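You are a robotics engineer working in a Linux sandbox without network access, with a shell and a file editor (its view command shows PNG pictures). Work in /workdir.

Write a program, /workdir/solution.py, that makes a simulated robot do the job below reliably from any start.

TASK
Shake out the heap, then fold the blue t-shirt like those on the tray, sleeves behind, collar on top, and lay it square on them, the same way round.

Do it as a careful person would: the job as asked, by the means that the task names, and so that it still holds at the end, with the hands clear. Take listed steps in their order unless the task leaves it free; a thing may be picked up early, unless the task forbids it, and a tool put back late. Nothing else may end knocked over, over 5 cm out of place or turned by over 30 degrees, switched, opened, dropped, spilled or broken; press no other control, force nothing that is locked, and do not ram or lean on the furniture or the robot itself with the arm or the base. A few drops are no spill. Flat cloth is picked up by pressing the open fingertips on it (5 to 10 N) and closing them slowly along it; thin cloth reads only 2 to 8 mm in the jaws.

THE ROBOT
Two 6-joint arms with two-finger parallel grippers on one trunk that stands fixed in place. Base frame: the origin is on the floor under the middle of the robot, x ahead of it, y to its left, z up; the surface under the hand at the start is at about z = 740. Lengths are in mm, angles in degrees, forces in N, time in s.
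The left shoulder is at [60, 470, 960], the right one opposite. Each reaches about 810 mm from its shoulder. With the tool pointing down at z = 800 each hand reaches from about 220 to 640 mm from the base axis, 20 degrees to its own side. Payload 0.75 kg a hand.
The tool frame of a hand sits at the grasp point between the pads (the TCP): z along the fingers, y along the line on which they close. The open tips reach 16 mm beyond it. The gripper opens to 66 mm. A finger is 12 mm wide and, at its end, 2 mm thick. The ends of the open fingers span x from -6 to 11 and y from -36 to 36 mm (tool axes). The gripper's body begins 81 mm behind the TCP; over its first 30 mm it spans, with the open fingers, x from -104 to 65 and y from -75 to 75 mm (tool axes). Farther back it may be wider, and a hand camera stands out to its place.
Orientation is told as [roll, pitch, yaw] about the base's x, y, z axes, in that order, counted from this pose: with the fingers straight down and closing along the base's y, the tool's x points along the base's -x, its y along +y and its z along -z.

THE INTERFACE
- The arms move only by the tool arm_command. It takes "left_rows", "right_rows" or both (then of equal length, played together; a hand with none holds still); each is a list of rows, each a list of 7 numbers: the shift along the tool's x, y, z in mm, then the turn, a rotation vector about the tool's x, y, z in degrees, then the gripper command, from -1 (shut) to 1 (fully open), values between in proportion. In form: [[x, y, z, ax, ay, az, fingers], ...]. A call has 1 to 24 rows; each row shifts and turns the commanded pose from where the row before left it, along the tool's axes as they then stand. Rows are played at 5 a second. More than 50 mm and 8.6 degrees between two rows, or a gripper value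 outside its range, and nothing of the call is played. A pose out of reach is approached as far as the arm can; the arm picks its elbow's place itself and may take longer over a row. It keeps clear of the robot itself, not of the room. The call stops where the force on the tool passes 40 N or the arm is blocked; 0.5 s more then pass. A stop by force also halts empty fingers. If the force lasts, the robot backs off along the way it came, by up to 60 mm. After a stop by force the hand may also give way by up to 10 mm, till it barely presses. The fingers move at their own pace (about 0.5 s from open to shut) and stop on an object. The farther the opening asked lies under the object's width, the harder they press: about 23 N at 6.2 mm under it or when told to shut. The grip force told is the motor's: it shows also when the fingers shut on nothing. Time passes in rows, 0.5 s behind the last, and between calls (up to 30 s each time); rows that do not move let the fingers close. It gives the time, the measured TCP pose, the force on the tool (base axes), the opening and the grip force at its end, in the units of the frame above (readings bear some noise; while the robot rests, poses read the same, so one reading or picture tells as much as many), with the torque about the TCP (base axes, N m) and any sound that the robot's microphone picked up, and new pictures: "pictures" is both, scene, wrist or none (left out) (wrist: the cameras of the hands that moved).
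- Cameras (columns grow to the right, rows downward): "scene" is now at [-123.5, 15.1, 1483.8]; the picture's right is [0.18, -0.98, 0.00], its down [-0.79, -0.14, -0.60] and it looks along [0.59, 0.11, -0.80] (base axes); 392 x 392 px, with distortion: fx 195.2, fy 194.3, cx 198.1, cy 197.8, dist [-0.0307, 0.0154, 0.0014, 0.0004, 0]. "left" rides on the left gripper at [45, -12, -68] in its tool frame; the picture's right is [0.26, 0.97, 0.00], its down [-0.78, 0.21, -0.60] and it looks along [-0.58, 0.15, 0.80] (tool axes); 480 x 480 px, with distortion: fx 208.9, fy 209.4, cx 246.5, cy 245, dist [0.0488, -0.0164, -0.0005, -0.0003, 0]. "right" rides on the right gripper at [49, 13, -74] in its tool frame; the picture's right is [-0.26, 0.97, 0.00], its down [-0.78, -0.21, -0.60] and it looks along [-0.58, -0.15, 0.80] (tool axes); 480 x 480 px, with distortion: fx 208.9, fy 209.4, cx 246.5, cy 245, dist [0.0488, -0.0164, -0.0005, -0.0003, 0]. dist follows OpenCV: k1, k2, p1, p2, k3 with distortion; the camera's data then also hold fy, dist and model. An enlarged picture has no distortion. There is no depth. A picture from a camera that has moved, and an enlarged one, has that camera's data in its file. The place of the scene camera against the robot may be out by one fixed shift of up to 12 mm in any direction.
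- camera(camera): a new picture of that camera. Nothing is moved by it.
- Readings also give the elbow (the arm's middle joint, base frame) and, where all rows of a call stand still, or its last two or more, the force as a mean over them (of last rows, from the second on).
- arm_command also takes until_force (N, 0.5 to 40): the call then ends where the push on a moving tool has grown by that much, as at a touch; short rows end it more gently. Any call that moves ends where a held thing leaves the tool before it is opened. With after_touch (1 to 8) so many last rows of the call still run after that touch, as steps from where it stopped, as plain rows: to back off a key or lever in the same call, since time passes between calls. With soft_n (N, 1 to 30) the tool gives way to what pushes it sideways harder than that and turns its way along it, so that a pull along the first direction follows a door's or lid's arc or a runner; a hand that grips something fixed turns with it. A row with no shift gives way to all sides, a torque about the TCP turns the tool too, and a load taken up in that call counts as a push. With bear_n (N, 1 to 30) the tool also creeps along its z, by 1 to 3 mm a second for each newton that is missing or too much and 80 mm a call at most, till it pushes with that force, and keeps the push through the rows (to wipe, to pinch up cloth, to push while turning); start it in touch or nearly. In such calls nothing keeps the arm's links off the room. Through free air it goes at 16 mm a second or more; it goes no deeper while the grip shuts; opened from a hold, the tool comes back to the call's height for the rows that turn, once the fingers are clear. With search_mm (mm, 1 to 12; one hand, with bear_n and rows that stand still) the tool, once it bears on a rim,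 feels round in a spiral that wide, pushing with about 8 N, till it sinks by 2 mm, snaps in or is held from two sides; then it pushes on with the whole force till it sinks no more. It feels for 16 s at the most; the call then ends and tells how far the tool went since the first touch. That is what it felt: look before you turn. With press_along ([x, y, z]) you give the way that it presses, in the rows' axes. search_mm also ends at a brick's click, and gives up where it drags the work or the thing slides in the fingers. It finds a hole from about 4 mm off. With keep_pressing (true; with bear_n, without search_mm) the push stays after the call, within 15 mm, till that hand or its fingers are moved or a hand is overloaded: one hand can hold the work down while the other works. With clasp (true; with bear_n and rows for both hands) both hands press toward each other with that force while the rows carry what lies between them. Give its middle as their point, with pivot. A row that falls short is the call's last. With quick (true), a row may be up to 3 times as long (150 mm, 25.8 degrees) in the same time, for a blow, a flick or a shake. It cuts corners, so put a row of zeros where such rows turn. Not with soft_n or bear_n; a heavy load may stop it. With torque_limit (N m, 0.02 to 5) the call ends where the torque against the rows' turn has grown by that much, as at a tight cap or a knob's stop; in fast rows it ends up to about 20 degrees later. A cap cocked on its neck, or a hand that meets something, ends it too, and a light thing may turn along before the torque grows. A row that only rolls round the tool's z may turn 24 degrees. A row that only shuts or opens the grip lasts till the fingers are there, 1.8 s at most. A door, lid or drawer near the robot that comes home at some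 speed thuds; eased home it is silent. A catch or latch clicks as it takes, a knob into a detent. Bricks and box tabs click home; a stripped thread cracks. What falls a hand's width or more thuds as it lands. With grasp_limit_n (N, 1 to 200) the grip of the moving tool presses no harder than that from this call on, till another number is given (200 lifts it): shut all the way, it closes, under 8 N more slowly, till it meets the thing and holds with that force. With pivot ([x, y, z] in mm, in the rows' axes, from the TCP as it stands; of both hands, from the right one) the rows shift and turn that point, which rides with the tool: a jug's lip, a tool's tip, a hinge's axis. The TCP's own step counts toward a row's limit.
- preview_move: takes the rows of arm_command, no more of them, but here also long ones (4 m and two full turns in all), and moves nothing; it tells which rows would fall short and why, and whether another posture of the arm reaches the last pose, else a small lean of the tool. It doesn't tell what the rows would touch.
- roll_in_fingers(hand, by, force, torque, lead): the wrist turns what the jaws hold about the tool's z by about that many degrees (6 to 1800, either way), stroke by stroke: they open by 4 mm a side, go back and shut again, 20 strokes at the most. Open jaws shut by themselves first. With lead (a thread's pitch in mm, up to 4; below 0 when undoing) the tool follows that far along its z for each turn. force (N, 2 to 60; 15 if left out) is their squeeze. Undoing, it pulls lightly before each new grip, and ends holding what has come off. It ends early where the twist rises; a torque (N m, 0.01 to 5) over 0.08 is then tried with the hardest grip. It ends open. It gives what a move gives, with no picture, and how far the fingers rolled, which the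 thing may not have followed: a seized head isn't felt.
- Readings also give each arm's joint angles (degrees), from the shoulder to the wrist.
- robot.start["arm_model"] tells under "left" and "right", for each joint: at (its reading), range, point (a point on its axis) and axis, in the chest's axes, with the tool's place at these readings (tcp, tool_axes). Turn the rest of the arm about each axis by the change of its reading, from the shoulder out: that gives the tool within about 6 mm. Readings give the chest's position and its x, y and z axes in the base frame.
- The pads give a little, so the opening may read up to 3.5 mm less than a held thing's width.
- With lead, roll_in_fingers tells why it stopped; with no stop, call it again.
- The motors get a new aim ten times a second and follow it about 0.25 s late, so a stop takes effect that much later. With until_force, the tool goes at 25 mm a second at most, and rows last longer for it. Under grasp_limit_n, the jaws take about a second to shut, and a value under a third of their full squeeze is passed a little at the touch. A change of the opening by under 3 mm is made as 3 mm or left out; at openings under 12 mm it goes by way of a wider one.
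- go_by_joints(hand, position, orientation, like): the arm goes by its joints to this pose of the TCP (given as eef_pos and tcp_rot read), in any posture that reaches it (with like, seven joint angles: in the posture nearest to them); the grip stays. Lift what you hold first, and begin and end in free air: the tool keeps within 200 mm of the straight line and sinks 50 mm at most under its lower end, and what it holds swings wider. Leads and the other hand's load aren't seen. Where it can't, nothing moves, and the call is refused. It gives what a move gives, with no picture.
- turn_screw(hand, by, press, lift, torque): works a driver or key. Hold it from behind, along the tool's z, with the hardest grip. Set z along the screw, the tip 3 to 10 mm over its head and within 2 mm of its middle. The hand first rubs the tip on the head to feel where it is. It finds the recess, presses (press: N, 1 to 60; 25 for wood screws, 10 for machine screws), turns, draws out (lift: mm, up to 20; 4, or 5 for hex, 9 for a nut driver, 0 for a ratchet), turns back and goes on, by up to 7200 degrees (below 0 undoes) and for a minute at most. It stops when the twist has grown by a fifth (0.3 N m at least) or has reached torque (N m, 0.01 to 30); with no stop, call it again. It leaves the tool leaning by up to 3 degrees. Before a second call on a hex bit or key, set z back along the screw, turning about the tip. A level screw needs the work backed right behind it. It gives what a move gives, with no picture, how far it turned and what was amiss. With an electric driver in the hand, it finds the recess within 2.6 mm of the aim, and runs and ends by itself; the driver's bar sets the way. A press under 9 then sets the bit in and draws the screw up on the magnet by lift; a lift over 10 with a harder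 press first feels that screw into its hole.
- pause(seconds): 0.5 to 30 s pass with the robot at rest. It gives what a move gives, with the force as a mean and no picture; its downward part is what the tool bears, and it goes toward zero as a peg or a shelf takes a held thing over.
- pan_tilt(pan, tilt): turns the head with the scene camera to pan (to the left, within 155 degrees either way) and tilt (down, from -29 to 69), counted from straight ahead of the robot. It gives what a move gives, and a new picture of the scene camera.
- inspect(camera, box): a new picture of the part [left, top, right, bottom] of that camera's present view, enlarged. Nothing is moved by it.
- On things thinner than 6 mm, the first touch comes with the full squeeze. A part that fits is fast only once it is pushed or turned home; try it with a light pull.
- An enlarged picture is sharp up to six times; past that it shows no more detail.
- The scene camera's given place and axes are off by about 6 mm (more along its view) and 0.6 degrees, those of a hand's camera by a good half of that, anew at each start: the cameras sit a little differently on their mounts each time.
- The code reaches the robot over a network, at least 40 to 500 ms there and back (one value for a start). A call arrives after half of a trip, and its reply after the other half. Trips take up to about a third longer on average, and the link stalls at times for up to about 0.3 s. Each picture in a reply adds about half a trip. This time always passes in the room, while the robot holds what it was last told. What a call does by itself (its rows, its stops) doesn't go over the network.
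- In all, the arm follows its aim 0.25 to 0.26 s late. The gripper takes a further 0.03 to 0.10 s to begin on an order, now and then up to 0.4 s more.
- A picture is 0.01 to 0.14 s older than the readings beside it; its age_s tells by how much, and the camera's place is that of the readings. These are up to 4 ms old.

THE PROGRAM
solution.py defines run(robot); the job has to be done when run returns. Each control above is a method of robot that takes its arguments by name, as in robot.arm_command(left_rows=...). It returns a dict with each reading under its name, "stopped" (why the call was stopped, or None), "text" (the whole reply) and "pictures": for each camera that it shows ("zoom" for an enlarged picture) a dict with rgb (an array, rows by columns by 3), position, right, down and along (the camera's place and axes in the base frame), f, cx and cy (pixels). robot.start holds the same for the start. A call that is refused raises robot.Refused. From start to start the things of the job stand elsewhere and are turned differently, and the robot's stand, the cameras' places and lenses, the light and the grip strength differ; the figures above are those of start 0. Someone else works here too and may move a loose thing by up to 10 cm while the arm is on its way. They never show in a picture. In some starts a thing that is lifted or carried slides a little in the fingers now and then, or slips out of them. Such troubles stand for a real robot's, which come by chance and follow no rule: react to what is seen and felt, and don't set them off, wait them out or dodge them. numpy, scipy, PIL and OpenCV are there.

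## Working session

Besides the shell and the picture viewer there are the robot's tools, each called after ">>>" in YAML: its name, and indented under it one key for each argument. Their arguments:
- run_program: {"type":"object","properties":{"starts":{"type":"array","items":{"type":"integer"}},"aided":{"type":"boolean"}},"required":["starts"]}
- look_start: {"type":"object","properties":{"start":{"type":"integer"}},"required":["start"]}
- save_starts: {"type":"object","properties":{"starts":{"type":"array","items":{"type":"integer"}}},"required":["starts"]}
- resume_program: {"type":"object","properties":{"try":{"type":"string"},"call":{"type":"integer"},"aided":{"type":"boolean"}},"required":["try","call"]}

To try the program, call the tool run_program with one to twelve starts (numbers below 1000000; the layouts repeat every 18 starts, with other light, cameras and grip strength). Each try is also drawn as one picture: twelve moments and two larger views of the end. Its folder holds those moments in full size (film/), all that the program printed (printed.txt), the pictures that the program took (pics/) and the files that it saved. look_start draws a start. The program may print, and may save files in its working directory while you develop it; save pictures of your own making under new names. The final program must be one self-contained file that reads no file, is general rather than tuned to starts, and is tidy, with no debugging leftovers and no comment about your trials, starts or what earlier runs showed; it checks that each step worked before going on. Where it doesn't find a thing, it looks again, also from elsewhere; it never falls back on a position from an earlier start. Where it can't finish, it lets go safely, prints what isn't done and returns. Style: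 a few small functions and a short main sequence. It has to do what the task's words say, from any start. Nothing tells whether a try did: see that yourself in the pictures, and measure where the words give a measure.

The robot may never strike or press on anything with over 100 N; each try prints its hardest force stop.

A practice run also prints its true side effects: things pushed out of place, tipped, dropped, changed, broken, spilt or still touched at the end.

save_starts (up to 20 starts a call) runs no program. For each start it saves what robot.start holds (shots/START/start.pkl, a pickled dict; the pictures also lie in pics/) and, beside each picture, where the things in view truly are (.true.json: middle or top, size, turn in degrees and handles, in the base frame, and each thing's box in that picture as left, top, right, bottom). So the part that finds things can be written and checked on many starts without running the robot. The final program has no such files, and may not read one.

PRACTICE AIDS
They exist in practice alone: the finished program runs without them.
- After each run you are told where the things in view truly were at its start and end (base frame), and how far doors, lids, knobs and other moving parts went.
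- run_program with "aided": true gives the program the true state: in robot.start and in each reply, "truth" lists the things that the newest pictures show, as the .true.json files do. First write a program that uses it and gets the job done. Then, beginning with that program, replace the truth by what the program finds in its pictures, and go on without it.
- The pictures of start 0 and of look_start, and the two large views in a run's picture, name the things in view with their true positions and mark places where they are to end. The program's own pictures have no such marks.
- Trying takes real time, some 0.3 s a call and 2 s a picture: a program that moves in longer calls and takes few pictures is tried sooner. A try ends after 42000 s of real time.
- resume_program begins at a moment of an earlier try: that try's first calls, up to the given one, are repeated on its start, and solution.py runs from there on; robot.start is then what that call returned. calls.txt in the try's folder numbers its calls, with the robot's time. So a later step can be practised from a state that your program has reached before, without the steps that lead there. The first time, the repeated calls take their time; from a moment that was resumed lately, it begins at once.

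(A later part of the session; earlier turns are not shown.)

View /workdir/tmp/a.png

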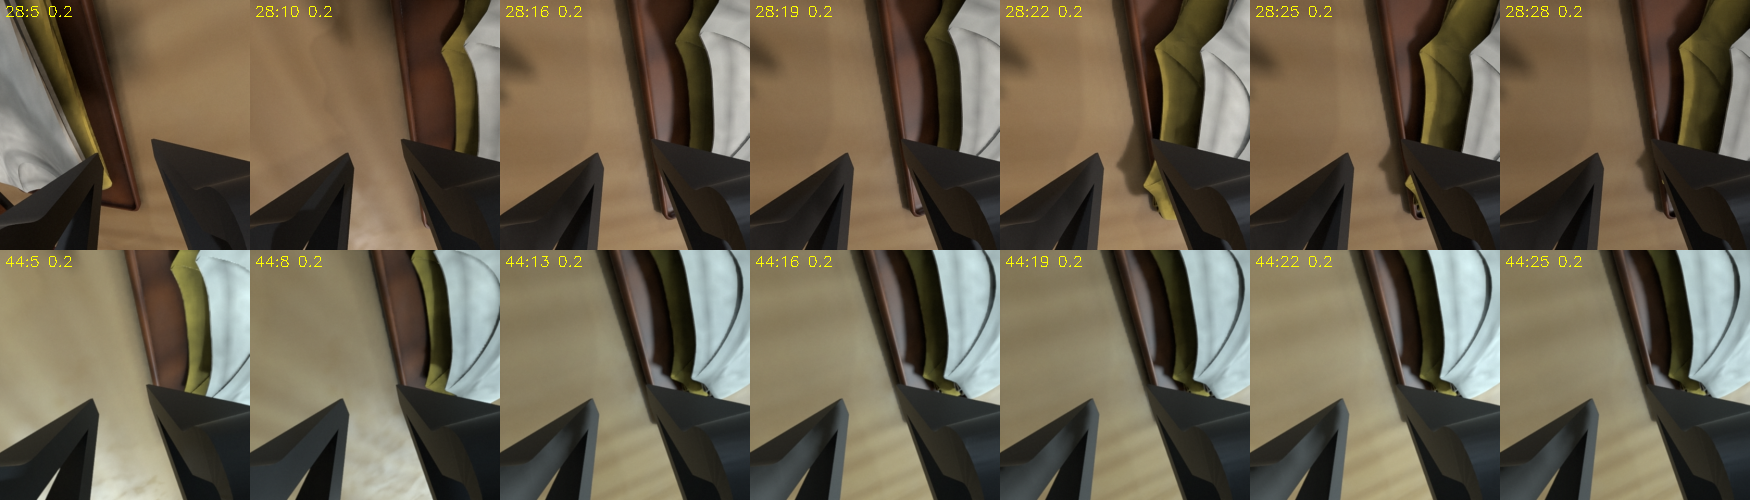

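```bash
cd /workdir && ls dev && cat dev/base.py
```

```text
ana_cal.py
base.py
base_013.py
base_017.py
base_019.py
base_026.py
base_027.py
base_028.py
base_029.py
bey.py
c1.py
dbg.py
dry.sh
e1.py
e10.py
e11.py
e12.py
e13.py
e14.py
e15.py
e16.py
e17.py
e17.tpl
e18.py
e18.tpl
e2.py
e20.py
e3.py
e4.py
e5.py
e6.py
e7.py
e8.py
e9.py
fake.py
fault.py
fin.py
fin2.py
go.sh
grid.py
half.py
heapv.py
hem.py
lg.sh
lib.py
limit.py
meas.py
mk17.sh
notch.py
ov.py
reg.py
rims.py
shear.py
sheet.py
show17.sh
spread.py
st.sh
steps.py
steps_017.py
steps_019.py
steps_026.py
steps_027.py
steps_028.py
steps_029.py
sub.py
t_arr.py
t_corn.py
t_fit.py
t_heap.py
t_hem.py
t_pile.py
t_rim.py
t_sight.py
t_state.py
t_sun.py
t_tray.py
t_tray2.py
tl.py
topg.py
tops.py
tr.py
trays.py
vis.py
"""Shake out the blue t-shirt, fold it like those on the tray and lay it on them."""
import contextlib
import itertools

import cv2
import numpy as np
from scipy import ndimage, optimize
from scipy.spatial.transform import Rotation

HANDS = ("left", "right")
SIDE = {"left": 1, "right": -1}
TABLE = 740.0
FINGERTIP = 16.0                    # from the TCP to the ends of the fingers
WRIST = 216.0                       # from the wrist joint to the ends of the fingers
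UPPER_ARM, FOREARM = 306.0, 300.0
DECK_X, DECK_Z = 182.0, 860.0       # front edge and top of the plate that the arms stand on
FINGERS_DOWN = np.diag([-1.0, 1.0, -1.0])
# Balls that enclose a gripper: x, y, z from the fingertips in tool axes, and radius.
GRIPPER = np.array([[0, 48, -112, 32], [0, -48, -112, 32], [0, 0, -115, 38], [-95, 0, -135, 32],
                    [53, 0, -90, 17], [0, 0, -170, 36], [0, 0, -220, 45], [0, 0, -45, 35]], float)
MAP_CORNER, MAP_CELL, MAP_SHAPE = np.array([150.0, -760.0]), 2.0, (420, 680)
MAP = np.moveaxis(np.indices(MAP_SHAPE), 0, -1) * MAP_CELL + MAP_CORNER


class Setback(Exception):
    """A step did not work out."""


class Unseen(Setback):
    """Something does not show in the picture."""


class Stuck(Setback):
    """A step has failed so often that it is given up."""


def vec(*values):
    return np.array(values, float)


def unit(v):
    return v / (np.linalg.norm(v, axis=-1, keepdims=True) + 1e-9)


def heading(v):
    return np.degrees(np.arctan2(v[1], v[0]))


def toward(angle):
    return vec(np.cos(np.radians(angle)), np.sin(np.radians(angle)))


def wrap(angle, period=360):
    return (angle + period / 2) % period - period / 2


def above(xy, height):
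    return vec(xy[0], xy[1], TABLE + height)


# ---------------------------------------------------------------- arm geometry

def shoulder(hand):
    return vec(60, 470 * SIDE[hand], 960)


def bearing(hand, point):
    return heading(point[:2] - shoulder(hand)[:2])


def tool(yaw, lean=0.0):
    """Fingers down and closing across yaw, their tips swung toward yaw by lean."""
    return Rotation.from_euler("ZY", [yaw, -lean], degrees=True).as_matrix() @ FINGERS_DOWN


def strain(hand, tip, fingers):
    """How far beyond its comfortable range the arm would be (below 0: within it), and the wrist's bend."""
    wrist = tip - WRIST * fingers - shoulder(hand)
    span = np.linalg.norm(wrist, axis=-1)
    rise = np.arcsin(wrist[..., 2] / span)
    spread = np.arccos(np.minimum(span / (UPPER_ARM + FOREARM), 1))
    out, up, forearm = np.sum(unit(wrist[..., :2]) * fingers[..., :2], -1), fingers[..., 2], rise - spread
    bend = np.degrees(np.arctan2(out * np.sin(forearm) - up * np.cos(forearm), out * np.cos(forearm) + up * np.sin(forearm)))
    return np.max([span - 582, 3 * (13 - np.degrees(rise + spread)), bend - 116, 2 * (20 - bend)], 0), bend


def eased(hand, tip, axes):
    """The tool's axes, with the fingers swung away from the shoulder as far as it takes to reach tip."""
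    hinge = vec(*toward(bearing(hand, tip) - 90), 0)
    options = Rotation.from_rotvec(np.outer(np.arange(0, 90, 0.5), hinge), degrees=True).as_matrix() @ axes
    return options[np.argmin(np.maximum(strain(hand, tip, options[:, :, 2])[0], 0))]


def balls(tip, axes):
    return tip + GRIPPER[:, :3] @ axes.T


def stances(hand, tip, closing=None, best_lean=5):
    """Ways (cost, yaw, lean) to set both fingertips down at tip, best closing along that heading."""
    out, straight = [], bearing(hand, tip)
    for swing, lean in itertools.product(range(-140, 141, 10), range(-35, 66, 5)):
        axes = tool(straight + swing, lean)
        excess, bend = strain(hand, tip, axes[:, 2])
        if excess > 0 or (swing and bend < 25) or abs(swing) + abs(lean) > 160:
            continue
        centres = balls(tip, axes)
        off_deck = np.hypot(np.maximum(centres[:, 0] - DECK_X, 0), np.maximum(centres[:, 2] - DECK_Z - 60, 0))
        if np.all(off_deck > GRIPPER[:, 3] + 8):
            askew = 0 if closing is None else wrap(straight + swing + 90 - closing, 180)
            out.append((askew ** 2 + 0.3 * (lean - best_lean) ** 2 + 0.02 * swing ** 2, straight + swing, lean))
    return sorted(out)


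def choose_stances(spots, level=0):
    """A (yaw, lean) for each hand at its (place, closing, lean) such that the grippers keep apart, if there is one."""
    options = {hand: stances(hand, above(xy, level), *wishes) for hand, (xy, *wishes) in spots.items()}
    if not all(options.values()):
        return None
    if len(options) == 1:
        return {hand: ways[0][1:] for hand, ways in options.items()}
    a, b = (np.array([balls(above(spots[hand][0], 0), tool(*way[1:])) for way in options[hand]]) for hand in HANDS)
    gaps = np.linalg.norm(a[:, None, :, None] - b[None, :, None], axis=-1) - GRIPPER[:, 3, None] - GRIPPER[:, 3]
    cost = np.add.outer(*([way[0] for way in options[hand]] for hand in HANDS))
    cost[gaps.min((2, 3)) < 18] = np.inf
    if np.isinf(cost.min()):
        return None
    return {hand: options[hand][i][1:] for hand, i in zip(HANDS, np.unravel_index(cost.argmin(), cost.shape))}


# ---------------------------------------------------------------- the robot

class Rig:
    """Moves the fingertips to places as the scene camera sees them."""

    def __init__(self, robot):
        self.robot, self.reply = robot, robot.start
        self.bias = {hand: np.zeros(3) for hand in HANDS}
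        self.aim = {hand: self.measured(hand) for hand in HANDS}
        self.jaws = {hand: 66.0 if self.opening(hand) > 30 else 0.0 for hand in HANDS}
        self.stance = {}
        self.last_held = np.zeros((2, 2))
        self.camera_shift = np.zeros(3)
        self.head = self.wood = None
        self.pans = itertools.cycle([-8, -28, 10])

    def measured(self, hand):
        axes = Rotation.from_euler("xyz", self.reply[hand + "_tcp_rot"], degrees=True).as_matrix() @ FINGERS_DOWN
        return self.reply[hand + "_eef_pos"] + FINGERTIP * axes[:, 2] + self.bias[hand], axes

    def opening(self, hand):
        return self.reply[hand + "_opening"]

    def tip(self, hand):
        return self.aim[hand][0]

    def play(self, paths, **options):
        """Send one row for each (tip, axes, jaws) in the hands' paths."""
        for first in range(0, len(next(iter(paths.values()))), 24):
            parts = {hand: [self.aim[hand], *path[first:first + 24]] for hand, path in paths.items()}
            rows = {hand + "_rows": [row(a, b) for a, b in zip(part, part[1:])] for hand, part in parts.items()}
            self.reply = self.robot.arm_command(**rows, **options)
            for hand, part in parts.items():
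                self.aim[hand], self.jaws[hand] = part[-1][:2], part[-1][2]
            missed = max(np.linalg.norm(self.measured(hand)[0] - self.tip(hand)) for hand in paths)
            failed = self.reply["stopped"] or ("out of reach" in self.reply["text"] and missed > 35 and "out of reach")
            if failed or "bear_n" in options:
                self.aim.update({hand: self.measured(hand) for hand in paths})
            if failed:
                raise Setback(f"a move was cut short ({failed})")

    def line(self, hand, start, goal, rows):
        turn = Rotation.from_matrix(start[1].T @ eased(hand, *goal[:2])).as_rotvec()
        path = []
        for share in np.arange(1, rows + 1) / rows:
            tip = start[0] + share * (goal[0] - start[0])
            axes = eased(hand, tip, start[1] @ Rotation.from_rotvec(share * turn).as_matrix())
            path.append((tip, axes, goal[2] if len(goal) > 2 else start[2]))
        return path

    def move(self, *waypoints, speed=220, rest=0, **options):
        """Go through waypoints, each a dict of hand: (tip, axes) or (tip, axes, jaws), at speed mm/s."""
        paths = {hand: [(*self.aim[hand], self.jaws[hand])] for hand in waypoints[0]}
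        most = 3 if options.get("quick") else 1
        for waypoint in waypoints:
            way = max(np.linalg.norm(goal[0] - paths[hand][-1][0]) for hand, goal in waypoint.items())
            for rows in range(max(1, int(np.ceil(way * 5 / speed))), 80):
                legs = {hand: self.line(hand, paths[hand][-1], goal, rows) for hand, goal in waypoint.items()}
                if all(row_size(a, b) < most for hand, leg in legs.items() for a, b in zip(paths[hand][-1:] + leg, leg)):
                    break
            for hand, leg in legs.items():
                paths[hand] += leg
        self.play({hand: path[1:] + path[-1:] * rest for hand, path in paths.items()}, **options)

    def set_jaws(self, hands, widths, **options):
        self.play({hand: [(*self.aim[hand], width) for width in widths] for hand in hands}, **options)

    def zoom(self, centre, radius):
        """An enlarged scene picture of what lies within radius of centre."""
        half = self.head["f"] * radius / ((centre - self.head["position"]) @ self.head["along"])
        middle = np.clip(project(self.head, centre + self.camera_shift), half, len(self.head["rgb"]) - 1 - half)
        box = [int(round(v)) for v in (*(middle - half), *(middle + half))]
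        picture = dict(self.robot.inspect(camera="scene", box=box)["pictures"]["zoom"])
        picture["position"] = picture["position"] - self.camera_shift
        return picture


def row(a, b):
    """The row that leads from pose a to pose b."""
    shift = a[1].T @ (b[0] - a[0] - FINGERTIP * (b[1][:, 2] - a[1][:, 2]))
    turn = Rotation.from_matrix(a[1].T @ b[1]).as_rotvec(degrees=True)
    return [*shift.tolist(), *turn.tolist(), float(b[2]) / 33 - 1]


def row_size(a, b):
    """The step from pose a to pose b, as a share of what one row may hold."""
< truncated lines 329-403 >
...for m in (mask, ~mask))
        self.depths = (inner - outer) * MAP_CELL

    def depth(self, points):
        """How far inside the region the points lie; below 0 outside."""
        return ndimage.map_coordinates(self.depths, ((np.atleast_2d(points) - MAP_CORNER) / MAP_CELL).T, order=1, mode="nearest")

    def inside(self, point, radius):
        """The middle of what lies within radius of a point of the rim."""
        return self.cells[np.linalg.norm(self.cells - point, axis=1) < radius].mean(0)

    def corners(self):
        """The rim's outward corners, each with the share of its surroundings that the region covers."""
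        before, after = unit(np.roll(self.rim, 9, 0) - self.rim), unit(np.roll(self.rim, -9, 0) - self.rim)
        sharp = np.degrees(np.arccos(np.clip(-np.sum(before * after, 1), -1, 1)))
        sharp[self.depth(self.rim + 8 * unit(before + after)) < 0] = 0
        sharp = ndimage.gaussian_filter1d(sharp, 1, mode="wrap")
        peaks = (sharp == ndimage.maximum_filter1d(sharp, 21, mode="wrap")) & (sharp > 25)
        return [(point, np.sum(np.linalg.norm(self.cells - point, axis=1) < 35) * MAP_CELL ** 2 / (np.pi * 35 ** 2))
                for point in self.rim[peaks]]


def edge_points(*corners):
    """Points every 10 mm along a line through corners (s, t), and their mirror images."""
    legs = [np.linspace(a, b, int(np.linalg.norm(np.subtract(a, b)) / 10) + 1) for a, b in zip(corners, corners[1:])]
    return np.vstack(legs + [leg * (1, -1) for leg in legs])


def match(patch, frame, points, slack=10):
    """The share of the frame's points that lie on the patch's rim."""
    return float(np.mean(np.exp(-(patch.depth(frame.place(points)) / slack) ** 2)))


def best_frame(score, poses):
    """The frame with the highest score(frame, slack), sought from each of the poses."""
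    def refine(pose, slack):
        start = np.vstack([pose, pose + np.diag([slack, slack, slack / 4])])
        return optimize.minimize(lambda p: -score(Frame(*p), slack), pose, method="Nelder-Mead",
                                 options={"initial_simplex": start, "xatol": 0.5, "fatol": 0.005}).x

    return max((Frame(*refine(refine(pose, 30), 12)) for pose in poses), key=lambda frame: score(frame, 12))


# ---------------------------------------------------------------- finding the shirt and the tray

HALF_WIDTH = 162.0
HEM = edge_points((0, 5), (0, HALF_WIDTH - 15))
SIDES = edge_points((15, HALF_WIDTH), (170, HALF_WIDTH))
BODY = edge_points((30, 130), (160, 130), (160, 0), (30, 0), (30, 130))
TRAY_RIM = edge_points((-138, 5), (-138, 116), (138, 116), (138, 5))
PILE_EDGE = np.vstack([edge_points((-115, 5), (-115, 85)), edge_points((-100, 96), (80, 96)), edge_points((100, 85), (114, 55))])
PILE_LENGTH, PILE_WIDTH, PILE_HEIGHT = 229.0, 189.0, 47.0


def sun_within(picture, wood, region, height):
    """The middle of the sun that is printed on a shirt's front, if it shows in that region of the map."""
    red, _, blue = tones(picture, wood)
    sun = largest(ndimage.binary_opening(region & from_above(picture, (blue - red < -0.35) & (red > -0.2), height), iterations=2))
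    return Patch(sun).centre if sun.sum() * MAP_CELL ** 2 > 500 else None


def look(rig, height=5):
    """The blue shirt's patch on the table's map, with the place of its sun."""
    for radius in (380, 620):
        picture = rig.zoom(above((480, 40), height), radius)
        mask = largest(from_above(picture, blue_cloth(picture, rig.wood), height))
        if mask.sum() * MAP_CELL ** 2 > 10000:
            shirt = Patch(mask)
            shirt.sun = sun_within(picture, rig.wood, hull(mask), height)
            return shirt
    raise Unseen("the blue t-shirt is not in view")


def look_at_pile(rig, pile):
    """All blue cloth that shows on and around the pile, with the place of its sun."""
    height = PILE_HEIGHT + 18
    picture = rig.zoom(above(pile.origin, height), 230)
    mask = from_above(picture, blue_cloth(picture, rig.wood), height) & (np.linalg.norm(MAP - pile.origin, axis=-1) < 230)
    mask = ndimage.binary_opening(mask, iterations=2)
    if mask.sum() * MAP_CELL ** 2 < 10000:
        raise Setback("the t-shirt does not lie on the pile")
    shirt = Patch(mask)
    shirt.sun = sun_within(picture, rig.wood, hull(mask), height)
    return shirt


def find_hem(shirt):
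    """The frame at the middle of the hem, s toward the collar, that best explains the outline."""
    def score(frame, slack):
        overhang = np.mean(np.minimum(shirt.depth(frame.place(BODY)), 0))
        return match(shirt, frame, HEM, slack) + match(shirt, frame, SIDES, slack) + overhang / 10

    outline = cv2.approxPolyDP(cv2.convexHull(shirt.rim.astype(np.float32)), 12, True)[:, 0].astype(float)
    poses = []
    for a, b in zip(outline, np.roll(outline, 1, 0)):
        angle = heading(b - a) + 90
        poses.append(vec(*(a + b) / 2, wrap(angle + 180 * (toward(angle) @ (shirt.centre - a) < 0))))
    return best_frame(score, poses)


def find_half_fold(shirt):
    """The frame at the middle of the fold across the shirt, s toward the collar."""
    start = Frame(*shirt.sun, HALF_PLACE.angle)
    fold = best_frame(lambda frame, slack: match(shirt, frame, HEM, slack), [vec(*start.at(-85, 0), start.angle)])
    right, left = sides_at(shirt, fold, 14)
    return Frame(*fold.at(0, np.median([(right + left) / 2, *(fold.local(shirt.sun)[1] + vec(-3, 3))])), fold.angle)


def sides_at(shirt, frame, s):
    cells = frame.local(shirt.cells)
    across = cells[np.abs(cells[:, 0] - s) < 6, 1]
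    return (across.min(), across.max()) if len(across) else (0.0, 0.0)


def collar_at(shirt, frame):
    cells = frame.local(shirt.cells)
    return cells[np.abs(cells[:, 1]) < 80, 0].max(initial=0)


def tray_edge(picture, wood):
    """The pixels at which the dark brown tray borders on the table."""
    red, green, blue = tones(picture, wood)
    brown = ndimage.binary_opening((red - green > 0.17) & (green < -0.75) & (green - blue < 0.45))
    table = ndimage.binary_opening((np.abs(red - green) < 0.15) & (np.abs(green - blue) < 0.3), iterations=2)
    return brown & ndimage.binary_dilation(table, iterations=4)


def fit_tray(edge, near, reach, turn):
    """The tray's outline that fits the edge best, within reach and turn of a frame."""
    def score(frame, slack):
        return match(edge, frame, TRAY_RIM, slack) * (abs(frame.angle - near.angle) < turn + 12)

    shifts = np.arange(-reach, reach + 1, 25)
    poses = [near.pose + step for step in itertools.product(shifts, shifts, range(-turn, turn + 1, 15))]
    return best_frame(score, sorted(poses, key=lambda pose: -score(Frame(*pose), 20))[:6])


def find_print(picture, wood, near):
    """The frame at the sun on the pile's top shirt, s away from the sea that is printed below it."""
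    sun = sun_within(picture, wood, np.linalg.norm(MAP - near, axis=-1) < 85, PILE_HEIGHT)
    if sun is not None:
        sea = from_above(picture, blue_cloth(picture, wood), PILE_HEIGHT) & (np.linalg.norm(MAP - sun, axis=-1) < 125)
        if sea.any():
            return Frame(*sun, heading(sun - Patch(largest(sea)).centre))
    raise Unseen("the shirts on the tray are not in view")


def find_tray(rig, expected=None):
    """The frame at the tray's middle, s toward the collars of the shirts on it."""
    near = expected or Frame(450, -400, 0)
    for radius in (310 if expected else 385, 560):
        picture = rig.zoom(above(near.origin, 0), radius)
        mask = from_above(picture, tray_edge(picture, rig.wood), 6)
        if mask.any():
            edge = Patch(mask)
            tray = fit_tray(edge, near, radius - 185, 30 if expected else 90)
            if match(edge, tray, TRAY_RIM) > 0.25:
                return tray if expected else fit_tray(edge, find_print(picture, rig.wood, tray.origin), 50, 30)
    raise Unseen("the tray is not in view")


def find_rim(rig, rim):
    """Where along the frame's s axis the right hand's camera sees the reddish tray end and the table begin."""
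    picture = rig.robot.inspect(camera="right", box=[106, 40, 386, 320])["pictures"]["zoom"]
    across, along = np.arange(-55, 56), np.arange(40)
    points = above(rim.origin, 3) + across[:, None, None] * vec(*rim.axes[0], 0) + along[:, None] * rig.aim["right"][1][:, 0]
    pixels = project(picture, points - rig.bias["right"]).astype(np.float32)
    colours = cv2.remap(picture["rgb"], pixels[..., 0], pixels[..., 1], cv2.INTER_LINEAR, borderMode=cv2.BORDER_REPLICATE)
    redness = ndimage.uniform_filter1d(np.log(colours.mean(1) + 4) @ (1, -1.5, 0.5), 3)
    edge = across[redness > np.median(redness[-15:]) + 0.1].max(initial=across[0])
    if abs(edge) > 38:
        raise Setback("the tray's rim is not under the fingers")
    return edge


def find_pile(rig, tray):
    """The frame at the middle of the top shirt on the tray."""
    picture = rig.zoom(above(tray.origin, 0), 240)
    red, _, blue = tones(picture, rig.wood)
    pale = from_above(picture, (blue - red > 0.2) & (blue > -0.7), PILE_HEIGHT - 6) & np.all(np.abs(tray.local(MAP)) < (160, 135), -1)
    pale = largest(ndimage.binary_opening(pale, iterations=2))
    if pale.sum() * MAP_CELL ** 2 < 0.6 * PILE_LENGTH * PILE_WIDTH:
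        raise Unseen("the shirts on the tray are not in view")
    patch = Patch(pale)
    return best_frame(lambda frame, slack: match(patch, frame, PILE_EDGE, slack), [tray.pose])


# ---------------------------------------------------------------- basic moves

def park(rig, hands=HANDS):
    rig.move({hand: (vec(320, 480 * SIDE[hand], 1050), tool(0), 66) for hand in hands}, speed=400, quick=True)


def sight(rig, hand):
    """How far from their reading the camera sees the shut fingertips."""
    tip, axes = rig.measured(hand)
    picture = rig.zoom(tip, 90)
    red, green, blue = tones(picture, rig.wood)
    dark = largest((np.maximum(green, blue) < -0.55) & (red < green + 0.05))
    seen = unproject(picture, np.argwhere(dark)[:, ::-1], tip[2]) - tip
    seen = seen[np.linalg.norm(seen, axis=1) < 40]
    if not len(seen):
        raise Unseen("the fingertips are not in view")
    along = seen @ unit(unproject(picture, project(picture, tip + 10 * axes[:, 2]), tip[2]) - tip)
    return seen[along > along.max() - 2].mean(0)


def calibrate(rig):
    """Aim the head, learn the table's colour, and see where the camera puts each hand's fingertips."""
    rig.head = rig.robot.pan_tilt(pan=next(rig.pans), tilt=50)["pictures"]["scene"]
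    spots = np.array([above(xy, 0) for xy in itertools.product(range(300, 700, 20), range(-250, 350, 20))])
    columns, rows = np.clip(np.round(project(rig.head, spots)), 0, len(rig.head["rgb"]) - 1).astype(int).T
    colours = rig.head["rgb"][rows, columns]
    rig.wood = np.median(colours[colours[:, 0] >= 0.9 * colours[:, 2]], 0)
    rig.move({hand: (vec(470, 135 * SIDE[hand], 925), tool(12 * SIDE[hand]), 0) for hand in HANDS}, rest=2)
    offsets = {hand: sight(rig, hand) for hand in HANDS}
    common = np.mean(list(offsets.values()), 0)
    rig.camera_shift += common
    for hand in HANDS:
        rig.bias[hand] += offsets[hand] - common
        rig.aim[hand] = (rig.tip(hand) + offsets[hand] - common, rig.aim[hand][1])
    park(rig)


def gather(rig, hands, jaws):
    """Press the open fingertips on the cloth and shut them along it."""
    rig.set_jaws(hands, [jaws] * 3, bear_n=6)
    for widths in ([jaws * 0.65, 14, 0], [8, 0], [0]):
        with contextlib.suppress(Setback):      # a ridge that gives way ends the call as if it had slipped out
            return rig.set_jaws(hands, widths, bear_n=6)
    rig.set_jaws(hands, [0])


def pinch(rig, spots, jaws=40, level=0, wanted=1.8):
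    """Pinch up the cloth at each hand's (place, closing heading, lean), again if it reads thinner than wanted."""
    chosen = choose_stances(spots, level)
    if not chosen:
        raise Setback("the hands cannot get at the cloth")
    rig.stance.update(chosen)

    def poses(height):
        return {hand: (above(spots[hand][0], level + height), tool(*way), jaws) for hand, way in chosen.items()}

    rig.move(poses(130), speed=400, quick=True)
    rig.move(poses(40), poses(8), speed=160)
    gather(rig, spots, jaws)
    for _ in range(2):
        thin = [hand for hand in spots if rig.opening(hand) < wanted]
        if thin:
            gather(rig, thin, jaws)
    if any(rig.opening(hand) < 1.8 for hand in spots):
        let_go(rig, list(spots), jaws)
        raise Setback("a pinch caught too little cloth")


def let_go(rig, hands=HANDS, jaws=30):
    if len(hands) == 2:
        rig.last_held = np.array([rig.tip(hand)[:2] for hand in HANDS])
    rig.stance = {hand: way for hand, way in rig.stance.items() if hand not in hands}
    rig.set_jaws(hands, [jaws])
    rig.move({hand: (rig.tip(hand) - 45 * rig.aim[hand][1][:, 2], rig.aim[hand][1]) for hand in hands},
             {hand: (rig.tip(hand) - 60 * rig.aim[hand][1][:, 2] + vec(0, 0, 70), rig.aim[hand][1]) for hand in hands})
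    park(rig, hands)


class Hold:
    """Cloth held in the hands that have pinched it."""

    def __init__(self, rig):
        tips = [rig.tip(hand)[:2] for hand in HANDS if hand in rig.stance]
        self.rig, self.gap = rig, np.linalg.norm(tips[0] - tips[-1])
        self.start = Frame(*np.mean(tips, 0), wrap(heading(tips[0] - tips[-1]) - 90))
        self.stance = {hand: (yaw - self.start.angle, lean) for hand, (yaw, lean) in rig.stance.items()}
        self.trim = {hand: np.zeros(3) for hand in HANDS}

    def at(self, frame, s, height, roll=0):
        """Poses to the left and right of the frame's s axis, the fingertips swung along it by roll."""
        swing = Rotation.from_rotvec(vec(*frame.axes[1], 0) * -roll, degrees=True).as_matrix()
        return {hand: (above(frame.at(s, SIDE[hand] * self.gap / 2), height) + self.trim[hand],
                       swing @ tool(yaw + frame.angle, lean)) for hand, (yaw, lean) in self.stance.items()}

    def go(self, frame, *points, **options):
        self.rig.move(*[self.at(frame, *point) for point in points], **options)
        if min(self.rig.opening(hand) for hand in self.stance) < 0.6:
            raise Setback("the cloth slipped out of the fingers")

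    def learn_sag(self):
        """From now on aim beyond each place by as much as the soft arms fall short at present."""
        self.trim = {hand: np.clip(self.rig.tip(hand) - self.rig.measured(hand)[0], -25, 25) for hand in HANDS}

    def shake(self, frame, s, height):
        self.go(frame, *[(s + 35, height - 45), (s - 35, height + 25)] * 3, (s, height), speed=700, quick=True, rest=2)

    def stretch(self, frame, s, height, most):
        while self.gap < most:
            self.gap += 30
            self.go(frame, (s, height))
            reached = np.linalg.norm(self.rig.measured("left")[0] - self.rig.measured("right")[0])
            if self.gap - reached > 16:
                self.gap = reached - 15
                return
```

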